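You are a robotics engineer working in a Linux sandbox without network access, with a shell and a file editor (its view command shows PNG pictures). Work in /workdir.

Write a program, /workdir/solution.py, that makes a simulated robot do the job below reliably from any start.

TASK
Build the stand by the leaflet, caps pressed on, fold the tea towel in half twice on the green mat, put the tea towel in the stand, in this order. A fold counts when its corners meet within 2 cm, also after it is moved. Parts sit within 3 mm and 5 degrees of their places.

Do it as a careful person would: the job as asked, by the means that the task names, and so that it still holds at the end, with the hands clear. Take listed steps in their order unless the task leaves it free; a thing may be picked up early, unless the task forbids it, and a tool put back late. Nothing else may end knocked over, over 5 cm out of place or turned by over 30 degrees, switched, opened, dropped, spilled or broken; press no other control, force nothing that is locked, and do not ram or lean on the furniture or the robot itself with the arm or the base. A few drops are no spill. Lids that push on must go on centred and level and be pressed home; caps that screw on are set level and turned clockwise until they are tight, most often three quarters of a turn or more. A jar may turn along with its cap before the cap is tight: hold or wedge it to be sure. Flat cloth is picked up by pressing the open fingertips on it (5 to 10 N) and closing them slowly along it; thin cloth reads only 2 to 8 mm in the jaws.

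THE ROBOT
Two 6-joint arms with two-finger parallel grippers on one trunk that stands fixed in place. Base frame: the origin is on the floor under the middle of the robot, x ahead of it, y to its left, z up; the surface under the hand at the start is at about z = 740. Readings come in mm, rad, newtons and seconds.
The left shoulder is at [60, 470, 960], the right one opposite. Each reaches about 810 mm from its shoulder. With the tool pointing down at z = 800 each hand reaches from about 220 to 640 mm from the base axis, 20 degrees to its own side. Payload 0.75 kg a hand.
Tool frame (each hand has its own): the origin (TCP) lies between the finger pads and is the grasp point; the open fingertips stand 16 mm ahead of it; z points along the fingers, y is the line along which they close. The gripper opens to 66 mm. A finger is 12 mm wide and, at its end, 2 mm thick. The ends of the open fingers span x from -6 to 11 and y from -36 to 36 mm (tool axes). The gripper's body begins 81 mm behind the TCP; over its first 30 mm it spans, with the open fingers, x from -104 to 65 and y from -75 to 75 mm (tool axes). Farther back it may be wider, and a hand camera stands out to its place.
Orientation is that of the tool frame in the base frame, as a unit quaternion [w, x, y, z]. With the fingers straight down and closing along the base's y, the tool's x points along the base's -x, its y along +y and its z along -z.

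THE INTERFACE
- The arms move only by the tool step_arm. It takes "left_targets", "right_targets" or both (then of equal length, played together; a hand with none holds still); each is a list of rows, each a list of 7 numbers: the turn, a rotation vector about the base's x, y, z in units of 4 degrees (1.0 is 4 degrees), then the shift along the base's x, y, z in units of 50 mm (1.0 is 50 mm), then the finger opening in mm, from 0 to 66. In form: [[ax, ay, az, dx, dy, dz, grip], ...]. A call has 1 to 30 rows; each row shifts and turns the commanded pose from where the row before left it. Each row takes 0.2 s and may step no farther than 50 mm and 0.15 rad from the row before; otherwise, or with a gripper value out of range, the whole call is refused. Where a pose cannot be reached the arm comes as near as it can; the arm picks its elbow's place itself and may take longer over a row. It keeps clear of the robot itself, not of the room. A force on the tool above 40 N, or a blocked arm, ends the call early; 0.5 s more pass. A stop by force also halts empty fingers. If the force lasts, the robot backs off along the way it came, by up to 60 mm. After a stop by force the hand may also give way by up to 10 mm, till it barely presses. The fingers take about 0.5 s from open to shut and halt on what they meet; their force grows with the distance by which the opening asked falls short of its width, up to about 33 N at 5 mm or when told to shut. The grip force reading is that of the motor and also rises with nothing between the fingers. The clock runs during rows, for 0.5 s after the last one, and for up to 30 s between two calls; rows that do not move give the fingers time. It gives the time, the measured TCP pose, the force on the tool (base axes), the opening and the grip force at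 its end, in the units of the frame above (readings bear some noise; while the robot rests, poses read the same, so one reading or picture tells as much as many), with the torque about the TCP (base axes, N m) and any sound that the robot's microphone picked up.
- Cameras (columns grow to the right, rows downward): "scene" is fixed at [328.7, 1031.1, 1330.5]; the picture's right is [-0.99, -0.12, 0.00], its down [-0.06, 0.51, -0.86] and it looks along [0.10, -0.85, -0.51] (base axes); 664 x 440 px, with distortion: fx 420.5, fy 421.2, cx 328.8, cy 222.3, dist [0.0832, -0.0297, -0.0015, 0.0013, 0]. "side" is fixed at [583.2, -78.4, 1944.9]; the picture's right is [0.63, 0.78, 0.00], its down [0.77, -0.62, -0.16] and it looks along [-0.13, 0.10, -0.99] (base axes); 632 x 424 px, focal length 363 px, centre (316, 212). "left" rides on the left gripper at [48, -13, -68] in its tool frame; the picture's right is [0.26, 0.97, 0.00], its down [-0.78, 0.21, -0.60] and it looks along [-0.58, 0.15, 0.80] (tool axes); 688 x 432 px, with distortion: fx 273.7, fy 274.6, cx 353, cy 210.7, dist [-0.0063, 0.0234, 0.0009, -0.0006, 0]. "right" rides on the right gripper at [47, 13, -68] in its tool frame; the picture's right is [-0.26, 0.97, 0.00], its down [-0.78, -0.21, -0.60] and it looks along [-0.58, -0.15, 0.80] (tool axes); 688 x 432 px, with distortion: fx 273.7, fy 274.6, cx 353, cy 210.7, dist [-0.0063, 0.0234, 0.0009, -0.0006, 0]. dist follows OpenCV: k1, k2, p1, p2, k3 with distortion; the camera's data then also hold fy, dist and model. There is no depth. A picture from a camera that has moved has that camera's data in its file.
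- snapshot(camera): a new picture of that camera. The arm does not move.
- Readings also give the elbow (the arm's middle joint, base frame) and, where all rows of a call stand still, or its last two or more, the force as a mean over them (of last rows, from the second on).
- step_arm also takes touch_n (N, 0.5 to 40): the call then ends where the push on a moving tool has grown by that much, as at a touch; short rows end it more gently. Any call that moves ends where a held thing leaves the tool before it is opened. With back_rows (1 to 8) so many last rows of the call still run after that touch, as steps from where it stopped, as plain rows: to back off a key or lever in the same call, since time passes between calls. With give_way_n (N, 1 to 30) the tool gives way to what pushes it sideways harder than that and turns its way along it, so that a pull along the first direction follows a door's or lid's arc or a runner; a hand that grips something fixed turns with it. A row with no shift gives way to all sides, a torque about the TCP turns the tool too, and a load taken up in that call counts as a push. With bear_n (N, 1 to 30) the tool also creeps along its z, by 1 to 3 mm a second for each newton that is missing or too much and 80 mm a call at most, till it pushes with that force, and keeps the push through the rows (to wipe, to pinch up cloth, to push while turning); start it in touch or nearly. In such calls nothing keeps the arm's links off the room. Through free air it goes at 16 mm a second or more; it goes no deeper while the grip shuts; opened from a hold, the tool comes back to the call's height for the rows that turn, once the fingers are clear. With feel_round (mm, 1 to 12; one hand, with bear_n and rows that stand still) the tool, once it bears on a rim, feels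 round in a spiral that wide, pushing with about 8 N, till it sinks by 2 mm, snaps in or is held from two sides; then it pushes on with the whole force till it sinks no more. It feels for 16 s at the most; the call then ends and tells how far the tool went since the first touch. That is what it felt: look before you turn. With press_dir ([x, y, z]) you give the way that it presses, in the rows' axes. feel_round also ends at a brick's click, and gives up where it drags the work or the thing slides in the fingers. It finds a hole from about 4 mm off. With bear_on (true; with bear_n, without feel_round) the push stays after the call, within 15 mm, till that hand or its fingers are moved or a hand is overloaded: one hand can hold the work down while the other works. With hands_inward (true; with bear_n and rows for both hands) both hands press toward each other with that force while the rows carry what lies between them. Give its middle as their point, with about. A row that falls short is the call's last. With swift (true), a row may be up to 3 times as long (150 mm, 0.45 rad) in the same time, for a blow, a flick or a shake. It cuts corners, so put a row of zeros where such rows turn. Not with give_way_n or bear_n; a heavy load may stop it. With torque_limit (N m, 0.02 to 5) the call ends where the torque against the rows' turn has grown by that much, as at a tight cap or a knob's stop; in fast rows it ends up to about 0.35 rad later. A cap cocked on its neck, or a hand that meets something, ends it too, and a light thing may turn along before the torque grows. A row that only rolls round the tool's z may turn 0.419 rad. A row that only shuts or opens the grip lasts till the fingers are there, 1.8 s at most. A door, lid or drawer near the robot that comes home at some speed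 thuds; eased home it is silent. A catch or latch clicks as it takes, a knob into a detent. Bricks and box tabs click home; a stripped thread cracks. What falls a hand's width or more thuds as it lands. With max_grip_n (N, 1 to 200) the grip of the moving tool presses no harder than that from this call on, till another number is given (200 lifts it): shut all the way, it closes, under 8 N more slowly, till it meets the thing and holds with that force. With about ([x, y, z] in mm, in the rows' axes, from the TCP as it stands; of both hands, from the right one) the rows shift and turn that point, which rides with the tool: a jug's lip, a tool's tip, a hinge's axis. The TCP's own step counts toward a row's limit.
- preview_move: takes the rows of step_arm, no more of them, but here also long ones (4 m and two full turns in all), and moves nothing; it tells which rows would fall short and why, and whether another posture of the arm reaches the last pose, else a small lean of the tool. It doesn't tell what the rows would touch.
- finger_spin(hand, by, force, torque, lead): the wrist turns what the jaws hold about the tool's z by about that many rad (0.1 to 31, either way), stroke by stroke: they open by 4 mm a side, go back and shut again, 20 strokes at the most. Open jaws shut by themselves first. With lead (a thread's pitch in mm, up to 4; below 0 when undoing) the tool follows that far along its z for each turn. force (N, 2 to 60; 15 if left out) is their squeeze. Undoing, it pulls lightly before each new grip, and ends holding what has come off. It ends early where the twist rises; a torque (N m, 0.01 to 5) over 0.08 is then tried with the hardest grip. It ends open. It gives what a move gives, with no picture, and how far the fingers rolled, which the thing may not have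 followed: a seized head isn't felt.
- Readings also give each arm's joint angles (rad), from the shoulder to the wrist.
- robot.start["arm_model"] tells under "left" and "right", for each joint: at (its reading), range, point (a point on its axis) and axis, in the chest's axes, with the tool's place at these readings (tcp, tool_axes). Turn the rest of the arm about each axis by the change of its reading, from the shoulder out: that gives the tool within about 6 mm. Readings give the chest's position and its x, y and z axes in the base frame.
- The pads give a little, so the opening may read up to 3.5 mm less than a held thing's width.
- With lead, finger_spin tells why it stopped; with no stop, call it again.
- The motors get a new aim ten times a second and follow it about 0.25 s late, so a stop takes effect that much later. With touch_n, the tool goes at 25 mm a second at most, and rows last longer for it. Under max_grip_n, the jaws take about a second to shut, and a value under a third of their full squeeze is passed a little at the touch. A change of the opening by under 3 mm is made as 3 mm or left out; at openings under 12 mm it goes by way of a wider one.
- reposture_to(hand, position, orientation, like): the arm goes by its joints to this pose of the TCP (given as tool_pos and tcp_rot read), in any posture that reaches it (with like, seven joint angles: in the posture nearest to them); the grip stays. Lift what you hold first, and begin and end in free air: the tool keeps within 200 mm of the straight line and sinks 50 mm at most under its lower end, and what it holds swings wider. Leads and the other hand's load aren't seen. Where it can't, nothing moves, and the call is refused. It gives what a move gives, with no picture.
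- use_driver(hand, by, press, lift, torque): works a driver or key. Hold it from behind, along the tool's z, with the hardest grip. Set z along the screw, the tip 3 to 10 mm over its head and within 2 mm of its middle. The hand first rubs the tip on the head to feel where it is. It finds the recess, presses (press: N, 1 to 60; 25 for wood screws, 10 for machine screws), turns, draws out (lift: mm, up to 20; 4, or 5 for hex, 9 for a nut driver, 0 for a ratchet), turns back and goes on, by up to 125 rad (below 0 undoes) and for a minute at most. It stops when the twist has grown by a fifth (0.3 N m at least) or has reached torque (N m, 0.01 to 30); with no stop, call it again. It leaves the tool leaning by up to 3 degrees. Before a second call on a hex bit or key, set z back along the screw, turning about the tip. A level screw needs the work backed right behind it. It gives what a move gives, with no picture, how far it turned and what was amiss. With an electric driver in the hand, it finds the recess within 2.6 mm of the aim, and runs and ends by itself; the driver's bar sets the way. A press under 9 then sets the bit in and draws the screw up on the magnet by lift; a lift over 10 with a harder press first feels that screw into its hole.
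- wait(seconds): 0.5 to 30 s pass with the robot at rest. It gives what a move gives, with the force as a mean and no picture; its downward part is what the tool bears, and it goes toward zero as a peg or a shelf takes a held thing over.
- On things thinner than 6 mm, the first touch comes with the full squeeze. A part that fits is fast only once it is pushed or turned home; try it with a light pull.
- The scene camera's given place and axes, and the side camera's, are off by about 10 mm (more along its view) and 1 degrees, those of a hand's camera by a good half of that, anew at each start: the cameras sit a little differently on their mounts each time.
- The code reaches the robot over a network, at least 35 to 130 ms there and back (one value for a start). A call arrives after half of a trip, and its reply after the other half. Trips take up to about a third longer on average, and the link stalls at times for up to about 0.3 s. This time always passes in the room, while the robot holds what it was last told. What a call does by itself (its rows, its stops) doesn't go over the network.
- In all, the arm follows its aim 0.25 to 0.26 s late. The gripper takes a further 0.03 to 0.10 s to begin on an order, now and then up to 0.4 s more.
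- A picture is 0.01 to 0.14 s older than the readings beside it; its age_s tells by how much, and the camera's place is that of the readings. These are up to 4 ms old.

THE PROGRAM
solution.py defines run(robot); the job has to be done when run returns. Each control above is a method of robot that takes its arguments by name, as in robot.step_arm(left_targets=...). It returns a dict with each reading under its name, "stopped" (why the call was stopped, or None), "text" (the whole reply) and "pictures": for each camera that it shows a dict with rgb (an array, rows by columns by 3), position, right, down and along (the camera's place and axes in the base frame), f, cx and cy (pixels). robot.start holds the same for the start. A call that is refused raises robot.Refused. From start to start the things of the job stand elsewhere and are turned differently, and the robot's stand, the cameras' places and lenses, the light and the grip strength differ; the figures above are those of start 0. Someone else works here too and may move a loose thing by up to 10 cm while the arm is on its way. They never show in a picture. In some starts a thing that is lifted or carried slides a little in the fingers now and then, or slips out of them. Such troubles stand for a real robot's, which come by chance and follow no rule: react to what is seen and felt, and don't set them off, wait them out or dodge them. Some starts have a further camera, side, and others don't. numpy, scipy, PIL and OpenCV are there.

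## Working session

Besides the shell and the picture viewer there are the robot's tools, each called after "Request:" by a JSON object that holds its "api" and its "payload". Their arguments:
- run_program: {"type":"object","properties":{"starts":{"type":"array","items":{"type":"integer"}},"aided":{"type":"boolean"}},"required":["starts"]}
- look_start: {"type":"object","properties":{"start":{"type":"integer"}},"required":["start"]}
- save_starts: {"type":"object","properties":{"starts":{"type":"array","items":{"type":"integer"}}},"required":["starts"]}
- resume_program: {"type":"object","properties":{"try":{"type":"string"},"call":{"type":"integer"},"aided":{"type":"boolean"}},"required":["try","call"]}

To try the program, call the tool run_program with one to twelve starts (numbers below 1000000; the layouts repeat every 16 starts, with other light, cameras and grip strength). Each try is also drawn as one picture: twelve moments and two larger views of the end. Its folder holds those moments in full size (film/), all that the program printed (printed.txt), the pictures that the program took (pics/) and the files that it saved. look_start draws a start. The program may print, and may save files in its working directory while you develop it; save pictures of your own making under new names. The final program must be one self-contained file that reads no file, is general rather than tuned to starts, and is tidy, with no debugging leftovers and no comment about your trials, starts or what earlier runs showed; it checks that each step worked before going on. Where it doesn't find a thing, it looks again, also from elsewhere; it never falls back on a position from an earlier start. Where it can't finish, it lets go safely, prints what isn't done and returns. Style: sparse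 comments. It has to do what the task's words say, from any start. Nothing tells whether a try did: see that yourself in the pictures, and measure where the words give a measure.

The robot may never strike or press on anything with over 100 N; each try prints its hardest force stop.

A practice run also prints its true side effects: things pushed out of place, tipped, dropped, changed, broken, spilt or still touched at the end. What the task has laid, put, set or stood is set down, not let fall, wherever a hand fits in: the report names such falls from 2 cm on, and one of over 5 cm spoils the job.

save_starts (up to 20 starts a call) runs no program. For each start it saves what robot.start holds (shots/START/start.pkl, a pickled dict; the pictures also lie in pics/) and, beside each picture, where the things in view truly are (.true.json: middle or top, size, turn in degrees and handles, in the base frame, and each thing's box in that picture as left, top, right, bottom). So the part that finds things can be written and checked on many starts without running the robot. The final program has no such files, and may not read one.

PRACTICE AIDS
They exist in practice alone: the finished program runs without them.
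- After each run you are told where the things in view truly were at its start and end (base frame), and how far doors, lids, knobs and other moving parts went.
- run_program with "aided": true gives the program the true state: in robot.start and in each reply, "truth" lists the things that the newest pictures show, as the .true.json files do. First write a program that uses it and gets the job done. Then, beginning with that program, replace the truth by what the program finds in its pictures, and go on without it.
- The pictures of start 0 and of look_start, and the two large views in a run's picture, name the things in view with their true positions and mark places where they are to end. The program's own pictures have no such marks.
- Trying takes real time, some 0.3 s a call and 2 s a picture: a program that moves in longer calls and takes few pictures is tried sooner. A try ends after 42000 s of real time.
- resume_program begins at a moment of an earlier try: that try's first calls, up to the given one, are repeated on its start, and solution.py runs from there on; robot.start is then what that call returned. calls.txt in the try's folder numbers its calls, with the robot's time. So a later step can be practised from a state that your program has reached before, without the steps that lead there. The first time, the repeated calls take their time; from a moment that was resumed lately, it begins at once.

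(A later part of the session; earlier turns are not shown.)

Request:
{"api": "run_program", "payload": {"starts": [144,145,146,147,148,149,150,151,152,155,158,159], "aided": true}}

```text
start 144: the program ran to its end; ended at 2122 s after 1296 calls; force stops 2, the hardest at 44 N; side effects: none; picture: runs/122_start144/film.png
truly, at the start (base frame, mm): stand middle [499.0, -344.0, 779.0], turned -98.0 degrees; long slat middle [328.0, 432.0, 754.0], turned -87.0 degrees; long slat middle [371.0, 435.0, 754.0], turned -87.0 degrees; long slat middle [414.0, 437.0, 754.0], turned -87.0 degrees; long slat middle [457.0, 440.0, 754.0], turned -87.0 degrees; short slat middle [497.0, 482.0, 754.0], turned -87.0 degrees; short slat middle [540.0, 484.0, 754.0], turned -87.0 degrees; short slat middle [583.0, 486.0, 754.0], turned -87.0 degrees; short slat middle [628.0, 520.0, 754.0], turned 86.0 degrees; price board middle [499.0, -344.0, 778.0], turned -98.0 degrees; dowel cap middle [514.0, 295.0, 758.0], turned -160.0 degrees; dowel cap middle [628.0, 310.0, 758.0], turned -46.0 degrees; tea towel middle [433.0, 32.0, 741.0], its own corners [[327.0, 261.0, 741.0], [262.0, -134.0, 733.0], [532.0, -190.0, 741.0], [599.0, 205.0, 741.0]], 100% lying open; green mat top [485.0, 30.0, 740.0], turned -90.0 degrees; stand top [499.0, -344.0, 752.0], turned -98.0 degrees
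truly, at the end (base frame, mm): stand middle [502.0, -347.0, 779.0], turned -96.0 degrees; long slat middle [491.0, -447.0, 757.0], turned 174.0 degrees; long slat middle [512.0, -248.0, 757.0], turned 174.0 degrees; long slat middle [490.0, -448.0, 779.0], turned 174.0 degrees; long slat middle [512.0, -248.0, 779.0], turned 174.0 degrees; short slat middle [630.0, -361.0, 768.0], turned -96.0 degrees; short slat middle [372.0, -333.0, 768.0], turned -96.0 degrees; short slat middle [630.0, -361.0, 790.0], turned -96.0 degrees; short slat middle [373.0, -333.0, 790.0], turned 84.0 degrees; price board middle [631.0, -360.0, 822.0], turned -96.0 degrees; dowel cap middle [362.0, -433.0, 806.0], turned 124.0 degrees; dowel cap middle [383.0, -234.0, 806.0], turned -99.0 degrees; tea towel middle [501.0, -350.0, 758.0], its own corners [[413.0, -269.0, 753.0], [422.0, -275.0, 762.0], [413.0, -274.0, 761.0], [426.0, -280.0, 755.0]], 27% lying open; green mat top [485.0, 30.0, 740.0], turned -90.0 degrees; stand top [502.0, -347.0, 752.0], turned -96.0 degrees; slat board middle [478.0, 441.0, 744.0], turned -87.0 degrees

start 145: the program ran to its end; ended at 1971 s after 1169 calls; force stops 0; side effects: none; picture: runs/122_start145/film.png
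truly, at the start (base frame, mm): stand middle [416.0, -447.0, 779.0], turned -88.0 degrees; long slat middle [296.0, 313.0, 755.0], turned -88.0 degrees; long slat middle [339.0, 314.0, 755.0], turned -88.0 degrees; long slat middle [381.0, 316.0, 755.0], turned -88.0 degrees; long slat middle [424.0, 317.0, 755.0], turned -88.0 degrees; short slat middle [466.0, 358.0, 755.0], turned -88.0 degrees; short slat middle [746.0, 321.0, 745.0], turned 77.0 degrees; short slat middle [554.0, 219.0, 755.0], turned -89.0 degrees; short slat middle [638.0, 433.0, 745.0], turned -80.0 degrees; price board middle [416.0, -447.0, 778.0], turned -88.0 degrees; dowel cap middle [470.0, 206.0, 759.0], turned -132.0 degrees; dowel cap middle [596.0, 245.0, 759.0], turned -10.0 degrees; tea towel middle [420.0, -58.0, 741.0], its own corners [[224.0, 101.0, 741.0], [339.0, -283.0, 741.0], [607.0, -213.0, 741.0], [492.0, 171.0, 740.0]], 100% lying open; green mat top [435.0, -70.0, 740.0], turned -90.0 degrees; stand top [416.0, -447.0, 752.0], turned -88.0 degrees; stand leaflet middle [720.0, -97.0, 873.0], turned -90.0 degrees
truly, at the end (base frame, mm): stand middle [411.0, -449.0, 779.0], turned -88.0 degrees; long slat middle [415.0, -549.0, 757.0], turned -178.0 degrees; long slat middle [409.0, -348.0, 757.0], turned -178.0 degrees; long slat middle [415.0, -549.0, 779.0], turned -178.0 degrees; long slat middle [409.0, -349.0, 779.0], turned -178.0 degrees; short slat middle [541.0, -445.0, 768.0], turned -88.0 degrees; short slat middle [713.0, 329.0, 749.0], turned 74.0 degrees; short slat middle [281.0, -454.0, 768.0], turned -88.0 degrees; short slat middle [541.0, -445.0, 790.0], turned -88.0 degrees; price board middle [420.0, -640.0, 766.0], turned -179.0 degrees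; dowel cap middle [467.0, 204.0, 758.0], turned -133.0 degrees; dowel cap middle [593.0, 242.0, 758.0], turned -11.0 degrees; tea towel middle [453.0, -59.0, 741.0], its own corners [[300.0, 138.0, 741.0], [325.0, -260.0, 741.0], [598.0, -245.0, 741.0], [575.0, 141.0, 741.0]], 100% lying open; green mat top [435.0, -70.0, 740.0], turned -90.0 degrees; stand top [411.0, -449.0, 752.0], turned -88.0 degrees; slat board middle [444.0, 316.0, 744.0], turned -89.0 degrees
Stopped at part 8 of the stand: a short slat is not where it was. Not done: part 8 of the stand, part 9 of the stand, cap 1, cap 2, the first fold, the second fold, smoothing the hem, matching the corners, putting the towel in the stand, laying it flat there.

start 146: the program ran to its end; ended at 1869 s after 1087 calls; force stops 2, the hardest at 46 N; side effects: none; picture: runs/122_start146/film.png
truly, at the start (base frame, mm): stand middle [503.0, -452.0, 779.0], turned -92.0 degrees; long slat middle [317.0, 219.0, 754.0], turned 80.0 degrees; long slat middle [376.0, 346.0, 754.0], turned -91.0 degrees; long slat middle [419.0, 346.0, 754.0], turned -91.0 degrees; long slat middle [462.0, 345.0, 754.0], turned -91.0 degrees; short slat middle [505.0, 384.0, 754.0], turned -91.0 degrees; short slat middle [548.0, 384.0, 754.0], turned -91.0 degrees; short slat middle [628.0, 419.0, 754.0], turned -96.0 degrees; short slat middle [716.0, 313.0, 745.0], turned 92.0 degrees; price board middle [503.0, -452.0, 778.0], turned -92.0 degrees; dowel cap middle [547.0, 194.0, 758.0], turned 164.0 degrees; dowel cap middle [609.0, 207.0, 758.0], turned 115.0 degrees; tea towel middle [490.0, -91.0, 741.0], its own corners [[287.0, 60.0, 741.0], [418.0, -320.0, 741.0], [683.0, -240.0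, 745.0], [553.0, 140.0, 741.0]], 100% lying open; green mat top [485.0, -70.0, 740.0], turned -90.0 degrees; stand top [503.0, -452.0, 752.0], turned -92.0 degrees; slat board middle [483.0, 345.0, 744.0], turned -91.0 degrees
truly, at the end (base frame, mm): stand middle [558.0, -519.0, 779.0], turned -101.0 degrees; long slat middle [534.0, -633.0, 815.0], turned -18.0 degrees; long slat middle [538.0, -617.0, 805.0], turned 169.0 degrees; long slat middle [328.0, -21.0, 745.0], turned -90.0 degrees; long slat middle [462.0, 345.0, 754.0], turned -91.0 degrees; short slat middle [505.0, 384.0, 754.0], turned -91.0 degrees; short slat middle [548.0, 384.0, 754.0], turned -91.0 degrees; short slat middle [628.0, 419.0, 754.0], turned -96.0 degrees; short slat middle [716.0, 313.0, 745.0], turned 92.0 degrees; price board middle [579.0, -636.0, 779.0], turned -172.0 degrees; dowel cap middle [547.0, 194.0, 758.0], turned 164.0 degrees; dowel cap middle [609.0, 207.0, 758.0], turned 115.0 degrees; tea towel middle [498.0, -68.0, 741.0], its own corners [[341.0, 122.0, 741.0], [376.0, -272.0, 741.0], [642.0, -255.0, 741.0], [614.0, 141.0, 741.0]], 100% lying open; green mat top [485.0, -70.0, 740.0], turned -90.0 degrees; stand top [558.0, -519.0, 752.0], turned -101.0 degrees; slat board middle [483.0, 345.0, 744.0], turned -91.0 degrees
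Stopped at part 1 of the stand: a move was stopped: stopped in row 5 (right hand): the held thing left the tool; the commanded pose is now the measured one. Not done: part 1 of the stand, part 2 of the stand, part 3 of the stand, part 4 of the stand, part 5 of the stand, part 6 of the stand, part 7 of the stand, part 8 of the stand, part 9 of the stand, cap 1, cap 2, the first fold, the second fold, smoothing the hem, matching the corners, putting the towel in the stand, laying it flat there.

start 147: the program ran to its end; ended at 1981 s after 1176 calls; force stops 1, the hardest at 44 N; side effects: none; picture: runs/122_start147/film.png
truly, at the start (base frame, mm): stand middle [405.0, -316.0, 779.0], turned -94.0 degrees; long slat middle [285.0, 445.0, 754.0], turned -90.0 degrees; long slat middle [328.0, 445.0, 754.0], turned -90.0 degrees; long slat middle [371.0, 445.0, 754.0], turned -90.0 degrees; long slat middle [413.0, 445.0, 754.0], turned -90.0 degrees; short slat middle [456.0, 485.0, 754.0], turned -90.0 degrees; short slat middle [499.0, 485.0, 754.0], turned -90.0 degrees; short slat middle [542.0, 485.0, 754.0], turned -90.0 degrees; short slat middle [621.0, 513.0, 751.0], turned -103.0 degrees; price board middle [405.0, -316.0, 778.0], turned -94.0 degrees; dowel cap middle [459.0, 288.0, 758.0], turned 162.0 degrees; dowel cap middle [674.0, 352.0, 749.0], turned -136.0 degrees; tea towel middle [377.0, 69.0, 740.0], its own corners [[295.0, 304.0, 760.0], [210.0, -77.0, 705.0], [453.0, -162.0, 741.0], [559.0, 224.0, 741.0]], 100% lying open; green mat top [435.0, 30.0, 740.0], turned -90.0 degrees; stand top [405.0, -316.0, 752.0], turned -94.0 degrees
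truly, at the end (base frame, mm): stand middle [402.0, -318.0, 779.0], turned -94.0 degrees; long slat middle [397.0, -418.0, 757.0], turned 176.0 degrees; long slat middle [409.0, -218.0, 757.0], turned 177.0 degrees; long slat middle [397.0, -418.0, 779.0], turned 177.0 degrees; long slat middle [409.0, -219.0, 779.0], turned 177.0 degrees; short slat middle [532.0, -327.0, 768.0], turned -93.0 degrees; short slat middle [272.0, -311.0, 768.0], turned -93.0 degrees; short slat middle [532.0, -327.0, 790.0], turned -93.0 degrees; short slat middle [273.0, -310.0, 790.0], turned 87.0 degrees; price board middle [532.0, -327.0, 822.0], turned -94.0 degrees; dowel cap middle [266.0, -410.0, 806.0], turned 93.0 degrees; dowel cap middle [759.0, 339.0, 749.0], turned -136.0 degrees; tea towel middle [448.0, 41.0, 741.0], its own corners [[309.0, 252.0, 741.0], [306.0, -148.0, 741.0], [579.0, -163.0, 741.0], [584.0, 232.0, 741.0]], 100% lying open; green mat top [435.0, 30.0, 740.0], turned -90.0 degrees; stand top [402.0, -318.0, 752.0], turned -94.0 degrees; slat board middle [435.0, 445.0, 744.0], turned -90.0 degrees
Stopped at cap 2: the left arm cannot reach [416. 115. 804.]. Not done: cap 2, the first fold, the second fold, smoothing the hem, matching the corners, putting the towel in the stand, laying it flat there.

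start 148: the program ran to its end; ended at 1430 s after 868 calls; force stops 1, the hardest at 46 N; side effects: none; picture: runs/122_start148/film.png
truly, at the start (base frame, mm): stand middle [430.0, -313.0, 779.0], turned -94.0 degrees; long slat middle [283.0, 462.0, 754.0], turned -87.0 degrees; long slat middle [326.0, 464.0, 754.0], turned -87.0 degrees; long slat middle [368.0, 467.0, 754.0], turned -87.0 degrees; long slat middle [411.0, 469.0, 754.0], turned -87.0 degrees; short slat middle [452.0, 511.0, 754.0], turned -87.0 degrees; short slat middle [494.0, 514.0, 754.0], turned -87.0 degrees; short slat middle [537.0, 516.0, 754.0], turned -87.0 degrees; short slat middle [580.0, 518.0, 754.0], turned -87.0 degrees; price board middle [430.0, -313.0, 778.0], turned -94.0 degrees; dowel cap middle [518.0, 356.0, 758.0], turned 86.0 degrees; dowel cap middle [741.0, 383.0, 749.0], turned -113.0 degrees; tea towel middle [420.0, 69.0, 741.0], its own corners [[259.0, 263.0, 741.0], [296.0, -135.0, 741.0], [572.0, -121.0, 741.0], [535.0, 279.0, 741.0]], 100% lying open; green mat top [435.0, 30.0, 740.0], turned -90.0 degrees; stand top [430.0, -313.0, 752.0], turned -94.0 degrees; slat board middle [433.0, 470.0, 744.0], turned -87.0 degrees
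truly, at the end (base frame, mm): stand middle [426.0, -316.0, 779.0], turned -94.0 degrees; long slat middle [420.0, -415.0, 757.0], turned 176.0 degrees; long slat middle [433.0, -216.0, 757.0], turned 176.0 degrees; long slat middle [420.0, -415.0, 779.0], turned 176.0 degrees; long slat middle [434.0, -216.0, 779.0], turned 176.0 degrees; short slat middle [556.0, -325.0, 768.0], turned -94.0 degrees; short slat middle [297.0, -306.0, 768.0], turned -94.0 degrees; short slat middle [556.0, -325.0, 790.0], turned -94.0 degrees; short slat middle [296.0, -306.0, 790.0], turned -94.0 degrees; price board middle [557.0, -325.0, 822.0], turned -94.0 degrees; dowel cap middle [290.0, -406.0, 806.0], turned 2.0 degrees; dowel cap middle [747.0, 379.0, 749.0], turned -111.0 degrees; tea towel middle [449.0, 49.0, 741.0], its own corners [[307.0, 256.0, 741.0], [310.0, -145.0, 741.0], [586.0, -151.0, 741.0], [581.0, 248.0, 741.0]], 100% lying open; green mat top [435.0, 30.0, 740.0], turned -90.0 degrees; stand top [426.0, -316.0, 752.0], turned -94.0 degrees; slat board middle [433.0, 470.0, 744.0], turned -87.0 degrees
Stopped at cap 2: the left arm cannot reach [402. 109. 805.]. Not done: cap 2, the first fold, the second fold, smoothing the hem, matching the corners, putting the towel in the stand, laying it flat there.

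start 149: the program ran to its end; ended at 793 s after 458 calls; force stops 0; side effects: none; picture: runs/122_start149/film.png
truly, at the start (base frame, mm): stand middle [500.0, -488.0, 779.0], turned -97.0 degrees; long slat middle [338.0, 315.0, 754.0], turned -89.0 degrees; long slat middle [380.0, 316.0, 754.0], turned -89.0 degrees; long slat middle [423.0, 316.0, 754.0], turned -89.0 degrees; long slat middle [466.0, 317.0, 754.0], turned -89.0 degrees; short slat middle [508.0, 357.0, 754.0], turned -89.0 degrees; short slat middle [551.0, 358.0, 754.0], turned -89.0 degrees; short slat middle [594.0, 358.0, 754.0], turned -89.0 degrees; short slat middle [723.0, 323.0, 751.0], turned 159.0 degrees; price board middle [500.0, -488.0, 778.0], turned -97.0 degrees; dowel cap middle [534.0, 192.0, 758.0], turned -89.0 degrees; dowel cap middle [708.0, 175.0, 749.0], turned 138.0 degrees; tea towel middle [446.0, -78.0, 741.0], its own corners [[371.0, 160.0, 753.0], [257.0, -220.0, 727.0], [515.0, -311.0, 741.0], [633.0, 72.0, 741.0]], 100% lying open; green mat top [485.0, -120.0, 740.0], turned -90.0 degrees; stand top [500.0, -488.0, 752.0], turned -97.0 degrees; slat board middle [488.0, 317.0, 744.0], turned -89.0 degrees
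truly, at the end (base frame, mm): stand middle [498.0, -488.0, 779.0], turned -97.0 degrees; long slat middle [486.0, -588.0, 757.0], turned 173.0 degrees; long slat middle [487.0, -587.0, 768.0], turned 173.0 degrees; long slat middle [400.0, 233.0, 754.0], turned -89.0 degrees; long slat middle [487.0, -588.0, 779.0], turned 173.0 degrees; short slat middle [508.0, 357.0, 754.0], turned -89.0 degrees; short slat middle [551.0, 358.0, 754.0], turned -89.0 degrees; short slat middle [594.0, 358.0, 754.0], turned -89.0 degrees; short slat middle [723.0, 323.0, 751.0], turned 159.0 degrees; price board middle [516.0, -682.0, 766.0], turned 173.0 degrees; dowel cap middle [534.0, 192.0, 758.0], turned -89.0 degrees; dowel cap middle [708.0, 175.0, 749.0], turned 138.0 degrees; tea towel middle [496.0, -98.0, 741.0], its own corners [[355.0, 112.0, 741.0], [355.0, -286.0, 741.0], [629.0, -301.0, 741.0], [629.0, 94.0, 741.0]], 100% lying open; green mat top [485.0, -120.0, 740.0], turned -90.0 degrees; stand top [498.0, -488.0, 752.0], turned -97.0 degrees; slat board middle [488.0, 317.0, 744.0], turned -89.0 degrees
Stopped at part 1 of the stand: a long slat sticks on its dowels. Not done: part 1 of the stand, part 2 of the stand, part 3 of the stand, part 4 of the stand, part 5 of the stand, part 6 of the stand, part 7 of the stand, part 8 of the stand, part 9 of the stand, cap 1, cap 2, the first fold, the second fold, smoothing the hem, matching the corners, putting the towel in the stand, laying it flat there.

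start 150: the program ran to its end; ended at 2076 s after 1292 calls; force stops 0; side effects: none; picture: runs/122_start150/film.png
truly, at the start (base frame, mm): stand middle [431.0, -323.0, 779.0], turned -76.0 degrees; long slat middle [296.0, 457.0, 754.0], turned -89.0 degrees; long slat middle [339.0, 457.0, 754.0], turned -89.0 degrees; long slat middle [382.0, 378.0, 754.0], turned 90.0 degrees; long slat middle [424.0, 459.0, 754.0], turned -89.0 degrees; short slat middle [466.0, 499.0, 754.0], turned -89.0 degrees; short slat middle [512.0, 545.0, 754.0], turned 90.0 degrees; short slat middle [552.0, 500.0, 754.0], turned -89.0 degrees; short slat middle [673.0, 525.0, 745.0], turned 80.0 degrees; price board middle [431.0, -323.0, 778.0], turned -76.0 degrees; dowel cap middle [503.0, 283.0, 751.0], turned 13.0 degrees; dowel cap middle [605.0, 349.0, 758.0], turned -93.0 degrees; tea towel middle [361.0, 25.0, 740.0], its own corners [[247.0, 251.0, 741.0], [213.0, -147.0, 708.0], [467.0, -194.0, 741.0], [520.0, 204.0, 741.0]], 100% lying open; green mat top [435.0, 30.0, 740.0], turned -90.0 degrees; stand top [431.0, -323.0, 752.0], turned -76.0 degrees; stand leaflet middle [740.0, 9.0, 873.0], turned -83.0 degrees
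truly, at the end (base frame, mm): stand middle [430.0, -324.0, 779.0], turned -74.0 degrees; long slat middle [456.0, -421.0, 757.0], turned -164.0 degrees; long slat middle [403.0, -227.0, 757.0], turned -164.0 degrees; long slat middle [457.0, -421.0, 779.0], turned 16.0 degrees; long slat middle [403.0, -227.0, 779.0], turned -164.0 degrees; short slat middle [555.0, -289.0, 768.0], turned -74.0 degrees; short slat middle [304.0, -360.0, 768.0], turned 106.0 degrees; short slat middle [554.0, -288.0, 790.0], turned -74.0 degrees; short slat middle [304.0, -360.0, 790.0], turned -74.0 degrees; price board middle [554.0, -288.0, 822.0], turned -74.0 degrees; dowel cap middle [332.0, -456.0, 806.0], turned 24.0 degrees; dowel cap middle [277.0, -264.0, 806.0], turned -149.0 degrees; tea towel middle [433.0, -333.0, 760.0], its own corners [[333.0, -284.0, 753.0], [339.0, -282.0, 772.0], [323.0, -287.0, 754.0], [345.0, -289.0, 755.0]], 24% lying open; green mat top [435.0, 30.0, 740.0], turned -90.0 degrees; stand top [430.0, -324.0, 752.0], turned -74.0 degrees; slat board middle [446.0, 459.0, 744.0], turned -89.0 degrees

start 151: the program ran to its end; ended at 2278 s after 1330 calls; force stops 0; side effects: none; picture: runs/122_start151/film.png
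truly, at the start (base frame, mm): stand middle [449.0, -460.0, 779.0], turned -70.0 degrees; long slat middle [282.0, 308.0, 754.0], turned -89.0 degrees; long slat middle [325.0, 309.0, 754.0], turned -89.0 degrees; long slat middle [368.0, 309.0, 754.0], turned -89.0 degrees; long slat middle [411.0, 310.0, 754.0], turned -89.0 degrees; short slat middle [453.0, 350.0, 754.0], turned -89.0 degrees; short slat middle [496.0, 351.0, 754.0], turned -89.0 degrees; short slat middle [539.0, 351.0, 754.0], turned -89.0 degrees; short slat middle [745.0, 324.0, 745.0], turned -96.0 degrees; price board middle [449.0, -460.0, 778.0], turned -70.0 degrees; dowel cap middle [508.0, 181.0, 758.0], turned -2.0 degrees; dowel cap middle [688.0, 157.0, 749.0], turned 123.0 degrees; tea towel middle [411.0, -118.0, 741.0], its own corners [[320.0, 117.0, 741.0], [229.0, -273.0, 741.0], [496.0, -346.0, 741.0], [588.0, 44.0, 741.0]], 100% lying open; green mat top [435.0, -120.0, 740.0], turned -90.0 degrees; stand top [449.0, -460.0, 752.0], turned -70.0 degrees; slat board middle [432.0, 310.0, 744.0], turned -89.0 degrees
truly, at the end (base frame, mm): stand middle [447.0, -460.0, 779.0], turned -69.0 degrees; long slat middle [482.0, -553.0, 757.0], turned -159.0 degrees; long slat middle [412.0, -365.0, 757.0], turned -159.0 degrees; long slat middle [482.0, -553.0, 779.0], turned -159.0 degrees; long slat middle [412.0, -366.0, 779.0], turned -159.0 degrees; short slat middle [568.0, -415.0, 768.0], turned 111.0 degrees; short slat middle [325.0, -505.0, 768.0], turned 111.0 degrees; short slat middle [568.0, -415.0, 790.0], turned 110.0 degrees; short slat middle [324.0, -505.0, 790.0], turned 111.0 degrees; price board middle [568.0, -415.0, 822.0], turned -70.0 degrees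; dowel cap middle [360.0, -599.0, 806.0], turned -108.0 degrees; dowel cap middle [690.0, 159.0, 749.0], turned 123.0 degrees; tea towel middle [444.0, -79.0, 741.0], its own corners [[298.0, 127.0, 741.0], [310.0, -273.0, 741.0], [582.0, -279.0, 741.0], [573.0, 117.0, 741.0]], 100% lying open; green mat top [435.0, -120.0, 740.0], turned -90.0 degrees; stand top [447.0, -460.0, 752.0], turned -69.0 degrees; slat board middle [432.0, 310.0, 744.0], turned -89.0 degrees
Stopped at cap 2: the left arm cannot reach [271. -28. 764.]. Not done: cap 2, the first fold, the second fold, smoothing the hem, matching the corners, putting the towel in the stand, laying it flat there.

start 152: the program ran to its end; ended at 1851 s after 1127 calls; force stops 0; side effects: none; picture: runs/122_start152/film.png
truly, at the start (base frame, mm): stand middle [429.0, -386.0, 779.0], turned -69.0 degrees; long slat middle [285.0, 395.0, 754.0], turned -90.0 degrees; long slat middle [328.0, 395.0, 754.0], turned -90.0 degrees; long slat middle [731.0, 380.0, 745.0], turned 57.0 degrees; long slat middle [413.0, 395.0, 754.0], turned -90.0 degrees; short slat middle [456.0, 435.0, 754.0], turned -90.0 degrees; short slat middle [500.0, 463.0, 754.0], turned -95.0 degrees; short slat middle [542.0, 435.0, 754.0], turned -90.0 degrees; short slat middle [585.0, 435.0, 754.0], turned -90.0 degrees; price board middle [429.0, -386.0, 778.0], turned -69.0 degrees; dowel cap middle [480.0, 270.0, 758.0], turned -90.0 degrees; dowel cap middle [523.0, 274.0, 758.0], turned 10.0 degrees; tea towel middle [408.0, -51.0, 741.0], its own corners [[208.0, 103.0, 737.0], [332.0, -279.0, 741.0], [599.0, -202.0, 741.0], [474.0, 179.0, 741.0]], 100% lying open; green mat top [435.0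, -20.0, 740.0], turned -90.0 degrees; stand top [429.0, -386.0, 752.0], turned -69.0 degrees; slat board middle [435.0, 395.0, 744.0], turned -90.0 degrees
truly, at the end (base frame, mm): stand middle [424.0, -386.0, 779.0], turned -70.0 degrees; long slat middle [459.0, -480.0, 757.0], turned -160.0 degrees; long slat middle [390.0, -292.0, 757.0], turned -160.0 degrees; long slat middle [390.0, -292.0, 779.0], turned -160.0 degrees; long slat middle [459.0, -480.0, 779.0], turned -159.0 degrees; short slat middle [547.0, -341.0, 768.0], turned -70.0 degrees; short slat middle [302.0, -431.0, 768.0], turned -70.0 degrees; short slat middle [547.0, -341.0, 790.0], turned -70.0 degrees; short slat middle [302.0, -430.0, 790.0], turned -70.0 degrees; price board middle [547.0, -342.0, 822.0], turned -70.0 degrees; dowel cap middle [337.0, -525.0, 806.0], turned 170.0 degrees; dowel cap middle [523.0, 274.0, 758.0], turned 10.0 degrees; tea towel middle [449.0, -12.0, 741.0], its own corners [[293.0, 182.0, 741.0], [324.0, -215.0, 741.0], [598.0, -195.0, 741.0], [565.0, 197.0, 741.0]], 100% lying open; green mat top [435.0, -20.0, 740.0], turned -90.0 degrees; stand top [424.0, -386.0, 752.0], turned -70.0 degrees; slat board middle [435.0, 395.0, 744.0], turned -90.0 degrees
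Stopped at cap 1: a cap is not home. Not done: cap 1, cap 2, the first fold, the second fold, smoothing the hem, matching the corners, putting the towel in the stand, laying it flat there.

start 155: the program ran to its end; ended at 1622 s after 943 calls; force stops 0; side effects: none; picture: runs/122_start155/film.png
truly, at the start (base frame, mm): stand middle [446.0, -311.0, 779.0], turned -92.0 degrees; long slat middle [307.0, 431.0, 754.0], turned -80.0 degrees; long slat middle [349.0, 439.0, 754.0], turned -80.0 degrees; long slat middle [391.0, 447.0, 754.0], turned -80.0 degrees; long slat middle [433.0, 455.0, 754.0], turned -80.0 degrees; short slat middle [468.0, 502.0, 754.0], turned -80.0 degrees; short slat middle [510.0, 510.0, 754.0], turned -80.0 degrees; short slat middle [552.0, 517.0, 754.0], turned -80.0 degrees; short slat middle [639.0, 470.0, 751.0], turned -72.0 degrees; price board middle [446.0, -311.0, 778.0], turned -92.0 degrees; dowel cap middle [578.0, 361.0, 758.0], turned 63.0 degrees; dowel cap middle [614.0, 301.0, 749.0], turned -111.0 degrees; tea towel middle [456.0, 2.0, 741.0], its own corners [[274.0, 176.0, 741.0], [357.0, -210.0, 762.0], [629.0, -169.0, 741.0], [547.0, 223.0, 741.0]], 100% lying open; green mat top [435.0, 30.0, 740.0], turned -90.0 degrees; stand top [446.0, -311.0, 752.0], turned -92.0 degrees
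truly, at the end (base frame, mm): stand middle [444.0, -311.0, 779.0], turned -92.0 degrees; long slat middle [442.0, -411.0, 757.0], turned 178.0 degrees; long slat middle [447.0, -212.0, 759.0], turned 178.0 degrees; long slat middle [442.0, -411.0, 779.0], turned 178.0 degrees; long slat middle [447.0, -212.0, 781.0], turned 178.0 degrees; short slat middle [574.0, -315.0, 769.0], turned -92.0 degrees; short slat middle [314.0, -307.0, 769.0], turned -92.0 degrees; short slat middle [574.0, -316.0, 791.0], turned -91.0 degrees; short slat middle [315.0, -308.0, 791.0], turned -92.0 degrees; price board middle [574.0, -315.0, 823.0], turned -91.0 degrees; dowel cap middle [311.0, -408.0, 806.0], turned -29.0 degrees; dowel cap middle [271.0, 15.0, 749.0], turned -159.0 degrees; tea towel middle [450.0, -35.0, 743.0], its own corners [[278.0, 143.0, 741.0], [388.0, -217.0, 741.0], [594.0, -216.0, 741.0], [553.0, 177.0, 741.0]], 94% lying open; green mat top [435.0, 30.0, 740.0], turned -90.0 degrees; stand top [444.0, -311.0, 752.0], turned -92.0 degrees; slat board middle [454.0, 459.0, 744.0], turned -80.0 degrees
Stopped at cap 2: a cap or its dowel is not where it was. Not done: cap 2, the first fold, the second fold, smoothing the hem, matching the corners, putting the towel in the stand, laying it flat there.

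start 158: the program ran to its end; ended at 1921 s after 1202 calls; force stops 0; side effects: none; picture: runs/122_start158/film.png
truly, at the start (base frame, mm): stand middle [426.0, -362.0, 779.0], turned -79.0 degrees; long slat middle [308.0, 405.0, 755.0], turned -89.0 degrees; long slat middle [351.0, 406.0, 754.0], turned -90.0 degrees; long slat middle [394.0, 351.0, 754.0], turned -89.0 degrees; long slat middle [436.0, 406.0, 754.0], turned -90.0 degrees; short slat middle [479.0, 447.0, 754.0], turned -90.0 degrees; short slat middle [521.0, 447.0, 754.0], turned -90.0 degrees; short slat middle [564.0, 448.0, 754.0], turned -90.0 degrees; short slat middle [603.0, 493.0, 754.0], turned -91.0 degrees; price board middle [426.0, -362.0, 778.0], turned -79.0 degrees; dowel cap middle [503.0, 300.0, 758.0], turned 128.0 degrees; dowel cap middle [581.0, 303.0, 758.0], turned -156.0 degrees; tea towel middle [418.0, 38.0, 741.0], its own corners [[313.0, 266.0, 750.0], [246.0, -128.0, 741.0], [517.0, -184.0, 741.0], [583.0, 211.0, 741.0]], 100% lying open; green mat top [435.0, -20.0, 740.0], turned -90.0 degrees; stand top [426.0, -362.0, 752.0], turned -79.0 degrees; slat board middle [458.0, 407.0, 744.0], turned -90.0 degrees
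truly, at the end (base frame, mm): stand middle [423.0, -363.0, 779.0], turned -79.0 degrees; long slat middle [443.0, -460.0, 757.0], turned -168.0 degrees; long slat middle [404.0, -264.0, 757.0], turned -169.0 degrees; long slat middle [443.0, -460.0, 779.0], turned -169.0 degrees; long slat middle [404.0, -264.0, 779.0], turned -168.0 degrees; short slat middle [550.0, -338.0, 768.0], turned -78.0 degrees; short slat middle [296.0, -388.0, 768.0], turned -78.0 degrees; short slat middle [550.0, -338.0, 790.0], turned -78.0 degrees; short slat middle [296.0, -389.0, 790.0], turned -78.0 degrees; price board middle [551.0, -337.0, 822.0], turned -78.0 degrees; dowel cap middle [315.0, -486.0, 806.0], turned 31.0 degrees; dowel cap middle [276.0, -290.0, 806.0], turned 144.0 degrees; tea towel middle [369.0, -83.0, 748.0], its own corners [[325.0, 17.0, 741.0], [359.0, 27.0, 742.0], [353.0, 32.0, 742.0], [330.0, 15.0, 743.0]], 25% lying open; green mat top [435.0, -20.0, 740.0], turned -90.0 degrees; stand top [423.0, -363.0, 752.0], turned -79.0 degrees; slat board middle [458.0, 407.0, 744.0], turned -90.0 degrees
Stopped at putting the towel in the stand: the right hand missed the towel. Not done: putting the towel in the stand, laying it flat there.

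start 159: the program ran to its end; ended at 897 s after 514 calls; force stops 0; side effects: none; picture: runs/122_start159/film.png
truly, at the start (base frame, mm): stand middle [499.0, -368.0, 779.0], turned -113.0 degrees; long slat middle [344.0, 441.0, 754.0], turned -88.0 degrees; long slat middle [387.0, 443.0, 754.0], turned -88.0 degrees; long slat middle [429.0, 444.0, 754.0], turned -88.0 degrees; long slat middle [472.0, 445.0, 754.0], turned -88.0 degrees; short slat middle [514.0, 486.0, 754.0], turned -88.0 degrees; short slat middle [557.0, 487.0, 754.0], turned -88.0 degrees; short slat middle [604.0, 345.0, 754.0], turned -86.0 degrees; short slat middle [642.0, 490.0, 754.0], turned -88.0 degrees; price board middle [499.0, -368.0, 778.0], turned -113.0 degrees; dowel cap middle [540.0, 296.0, 758.0], turned -163.0 degrees; dowel cap middle [734.0, 379.0, 749.0], turned -129.0 degrees; tea towel middle [481.0, -11.0, 741.0], its own corners [[366.0, 214.0, 741.0], [316.0, -185.0, 741.0], [590.0, -229.0, 741.0], [640.0, 169.0, 741.0]], 100% lying open; green mat top [485.0, 30.0, 740.0], turned -90.0 degrees; stand top [499.0, -368.0, 752.0], turned -113.0 degrees
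truly, at the end (base frame, mm): stand middle [498.0, -370.0, 779.0], turned -113.0 degrees; long slat middle [459.0, -462.0, 757.0], turned 157.0 degrees; long slat middle [460.0, -462.0, 768.0], turned 157.0 degrees; long slat middle [460.0, -463.0, 779.0], turned 157.0 degrees; long slat middle [472.0, 445.0, 754.0], turned -88.0 degrees; short slat middle [514.0, 486.0, 754.0], turned -88.0 degrees; short slat middle [557.0, 487.0, 754.0], turned -88.0 degrees; short slat middle [604.0, 345.0, 754.0], turned -86.0 degrees; short slat middle [642.0, 490.0, 754.0], turned -88.0 degrees; price board middle [423.0, -544.0, 766.0], turned 157.0 degrees; dowel cap middle [540.0, 296.0, 758.0], turned -163.0 degrees; dowel cap middle [734.0, 379.0, 749.0], turned -129.0 degrees; tea towel middle [500.0, 19.0, 741.0], its own corners [[366.0, 233.0, 741.0], [353.0, -168.0, 741.0], [627.0, -188.0, 741.0], [640.0, 211.0, 741.0]], 100% lying open; green mat top [485.0, 30.0, 740.0], turned -90.0 degrees; stand top [498.0, -370.0, 752.0], turned -113.0 degrees; slat board middle [494.0, 446.0, 744.0], turned -88.0 degrees
Stopped at part 1 of the stand: a long slat sticks on its dowels. Not done: part 1 of the stand, part 2 of the stand, part 3 of the stand, part 4 of the stand, part 5 of the stand, part 6 of the stand, part 7 of the stand, part 8 of the stand, part 9 of the stand, cap 1, cap 2, the first fold, the second fold, smoothing the hem, matching the corners, putting the towel in the stand, laying it flat there.
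```

```bash
cd /workdir && cd dev && ./lg.sh "TROUBLE" 122 | grep -v STOP | cut -c1-170
```

```text
== 122_start144
TROUBLE 520 a move was stopped: stopped in row 5 (right hand): the held thing left the tool; the commanded pose is now the measured one | add mount check_stand look trave
TROUBLE 946 a cap is not home | add_cap
TROUBLE 979 a cap is not home | add_cap
== 122_start145
TROUBLE 1023 the left arm cannot reach [643. 339. 761.] | add pass_slat bring_near drag move_together follow
TROUBLE 1090 a short slat is not where it was | add pass_slat measure
TROUBLE 1128 a short slat is not where it was | add pass_slat measure
TROUBLE 1166 a short slat is not where it was | add pass_slat measure
== 122_start146
TROUBLE 286 a long slat sticks on its dowels | add mount
TROUBLE 679 a long slat sticks on its dowels | add mount
TROUBLE 799 a move was stopped: stopped in row 7 (right hand): the held thing left the tool; the commanded pose is now the measured one | add mount check_stand look trave
TROUBLE 1081 a move was stopped: stopped in row 5 (right hand): the held thing left the tool; the commanded pose is now the measured one | add mount check_stand look trav
== 122_start147
TROUBLE 779 a cap does not go on its dowel | add_cap set_cap
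TROUBLE 840 a cap or its dowel is not where it was | add_cap set_cap over_dowel
TROUBLE 954 a move was stopped: stopped in row 3 (right hand): the force on the tool passed its limit at 44 N (the readings are from after the stop); the commanded pose i
TROUBLE 1017 the left hand missed a cap | add_cap set_cap pass_cap take_upright_cap take_cap
TROUBLE 1064 the left arm cannot reach [476. 158. 805.] | add_cap set_cap pass_cap put travel move move_together follow
TROUBLE 1116 the left arm cannot reach [427. 124. 804.] | add_cap set_cap pass_cap put travel move move_together follow
TROUBLE 1168 the left arm cannot reach [416. 115. 804.] | add_cap set_cap pass_cap put travel move move_together follow
== 122_start148
TROUBLE 589 a cap or its dowel is not where it was | add_cap set_cap over_dowel
TROUBLE 704 the left arm cannot reach [279.  16. 780.] | add_cap set_cap pass_cap put travel move move_together follow
TROUBLE 755 the left arm cannot reach [279.  15. 780.] | add_cap set_cap pass_cap put travel move move_together follow
TROUBLE 807 the left arm cannot reach [402. 109. 805.] | add_cap set_cap pass_cap put travel move move_together follow
TROUBLE 860 the left arm cannot reach [402. 109. 805.] | add_cap set_cap pass_cap put travel move move_together follow
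== 122_start149
TROUBLE 184 a long slat is not in its place | add
TROUBLE 285 a long slat sticks on its dowels | add mount
TROUBLE 328 a move was stopped: stopped in row 7 (left hand): the held thing left the tool; the commanded pose is now the measured one | add pass_slat lay_on_swap put tra
TROUBLE 454 a long slat sticks on its dowels | add mount
== 122_start150
== 122_start151
TROUBLE 642 a move was stopped: stopped in row 6 (left hand): the held thing left the tool; the commanded pose is now the measured one | add pass_slat lay_on_swap put tra
TROUBLE 1047 the right arm cannot reach [ 633. -414.  927.] | add_cap set_cap pass_cap measure_cap look travel move move_together follow
TROUBLE 1082 the right arm cannot reach [ 616. -296.  934.] | add_cap set_cap pass_cap measure_cap look travel move move_together follow
TROUBLE 1201 the left arm cannot reach [271. -28. 786.] | add_cap set_cap pass_cap put travel move move_together follow
TROUBLE 1241 the right arm cannot reach [ 616. -296.  934.] | add_cap set_cap pass_cap measure_cap look travel move move_together follow
TROUBLE 1275 the right arm cannot reach [ 616. -295.  934.] | add_cap set_cap pass_cap measure_cap look travel move move_together follow
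TROUBLE 1322 the left arm cannot reach [271. -28. 764.] | add_cap set_cap pass_cap put lower move move_together follow
== 122_start152
TROUBLE 1029 a cap is not home | add_cap
TROUBLE 1062 a cap is not home | add_cap
TROUBLE 1094 a cap is not home | add_cap
TROUBLE 1124 a cap is not home | add_cap
== 122_start155
TROUBLE 432 the left hand missed a long slat | add pass_slat take
TROUBLE 751 a cap or its dowel is not where it was | add_cap set_cap over_dowel
TROUBLE 814 a cap or its dowel is not where it was | add_cap set_cap over_dowel
TROUBLE 874 a cap or its dowel is not where it was | add_cap set_cap over_dowel
TROUBLE 934 a cap or its dowel is not where it was | add_cap set_cap over_dowel
== 122_start158
TROUBLE 712 a cap does not go on its dowel | add_cap set_cap
TROUBLE 1092 the right hand missed the towel | stow take_closed_corner
TROUBLE 1126 the right hand missed the towel | stow take_closed_corner
TROUBLE 1163 the right hand missed the towel | stow take_closed_corner
TROUBLE 1197 the right hand missed the towel | stow take_closed_corner
== 122_start159
TROUBLE 186 a long slat is not in its place | add
TROUBLE 293 a long slat sticks on its dowels | add mount
TROUBLE 336 a move was stopped: stopped in row 5 (left hand): the held thing left the tool; the commanded pose is now the measured one | add pass_slat lay_on_swap put tra
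TROUBLE 510 a long slat sticks on its dowels | add mount
```

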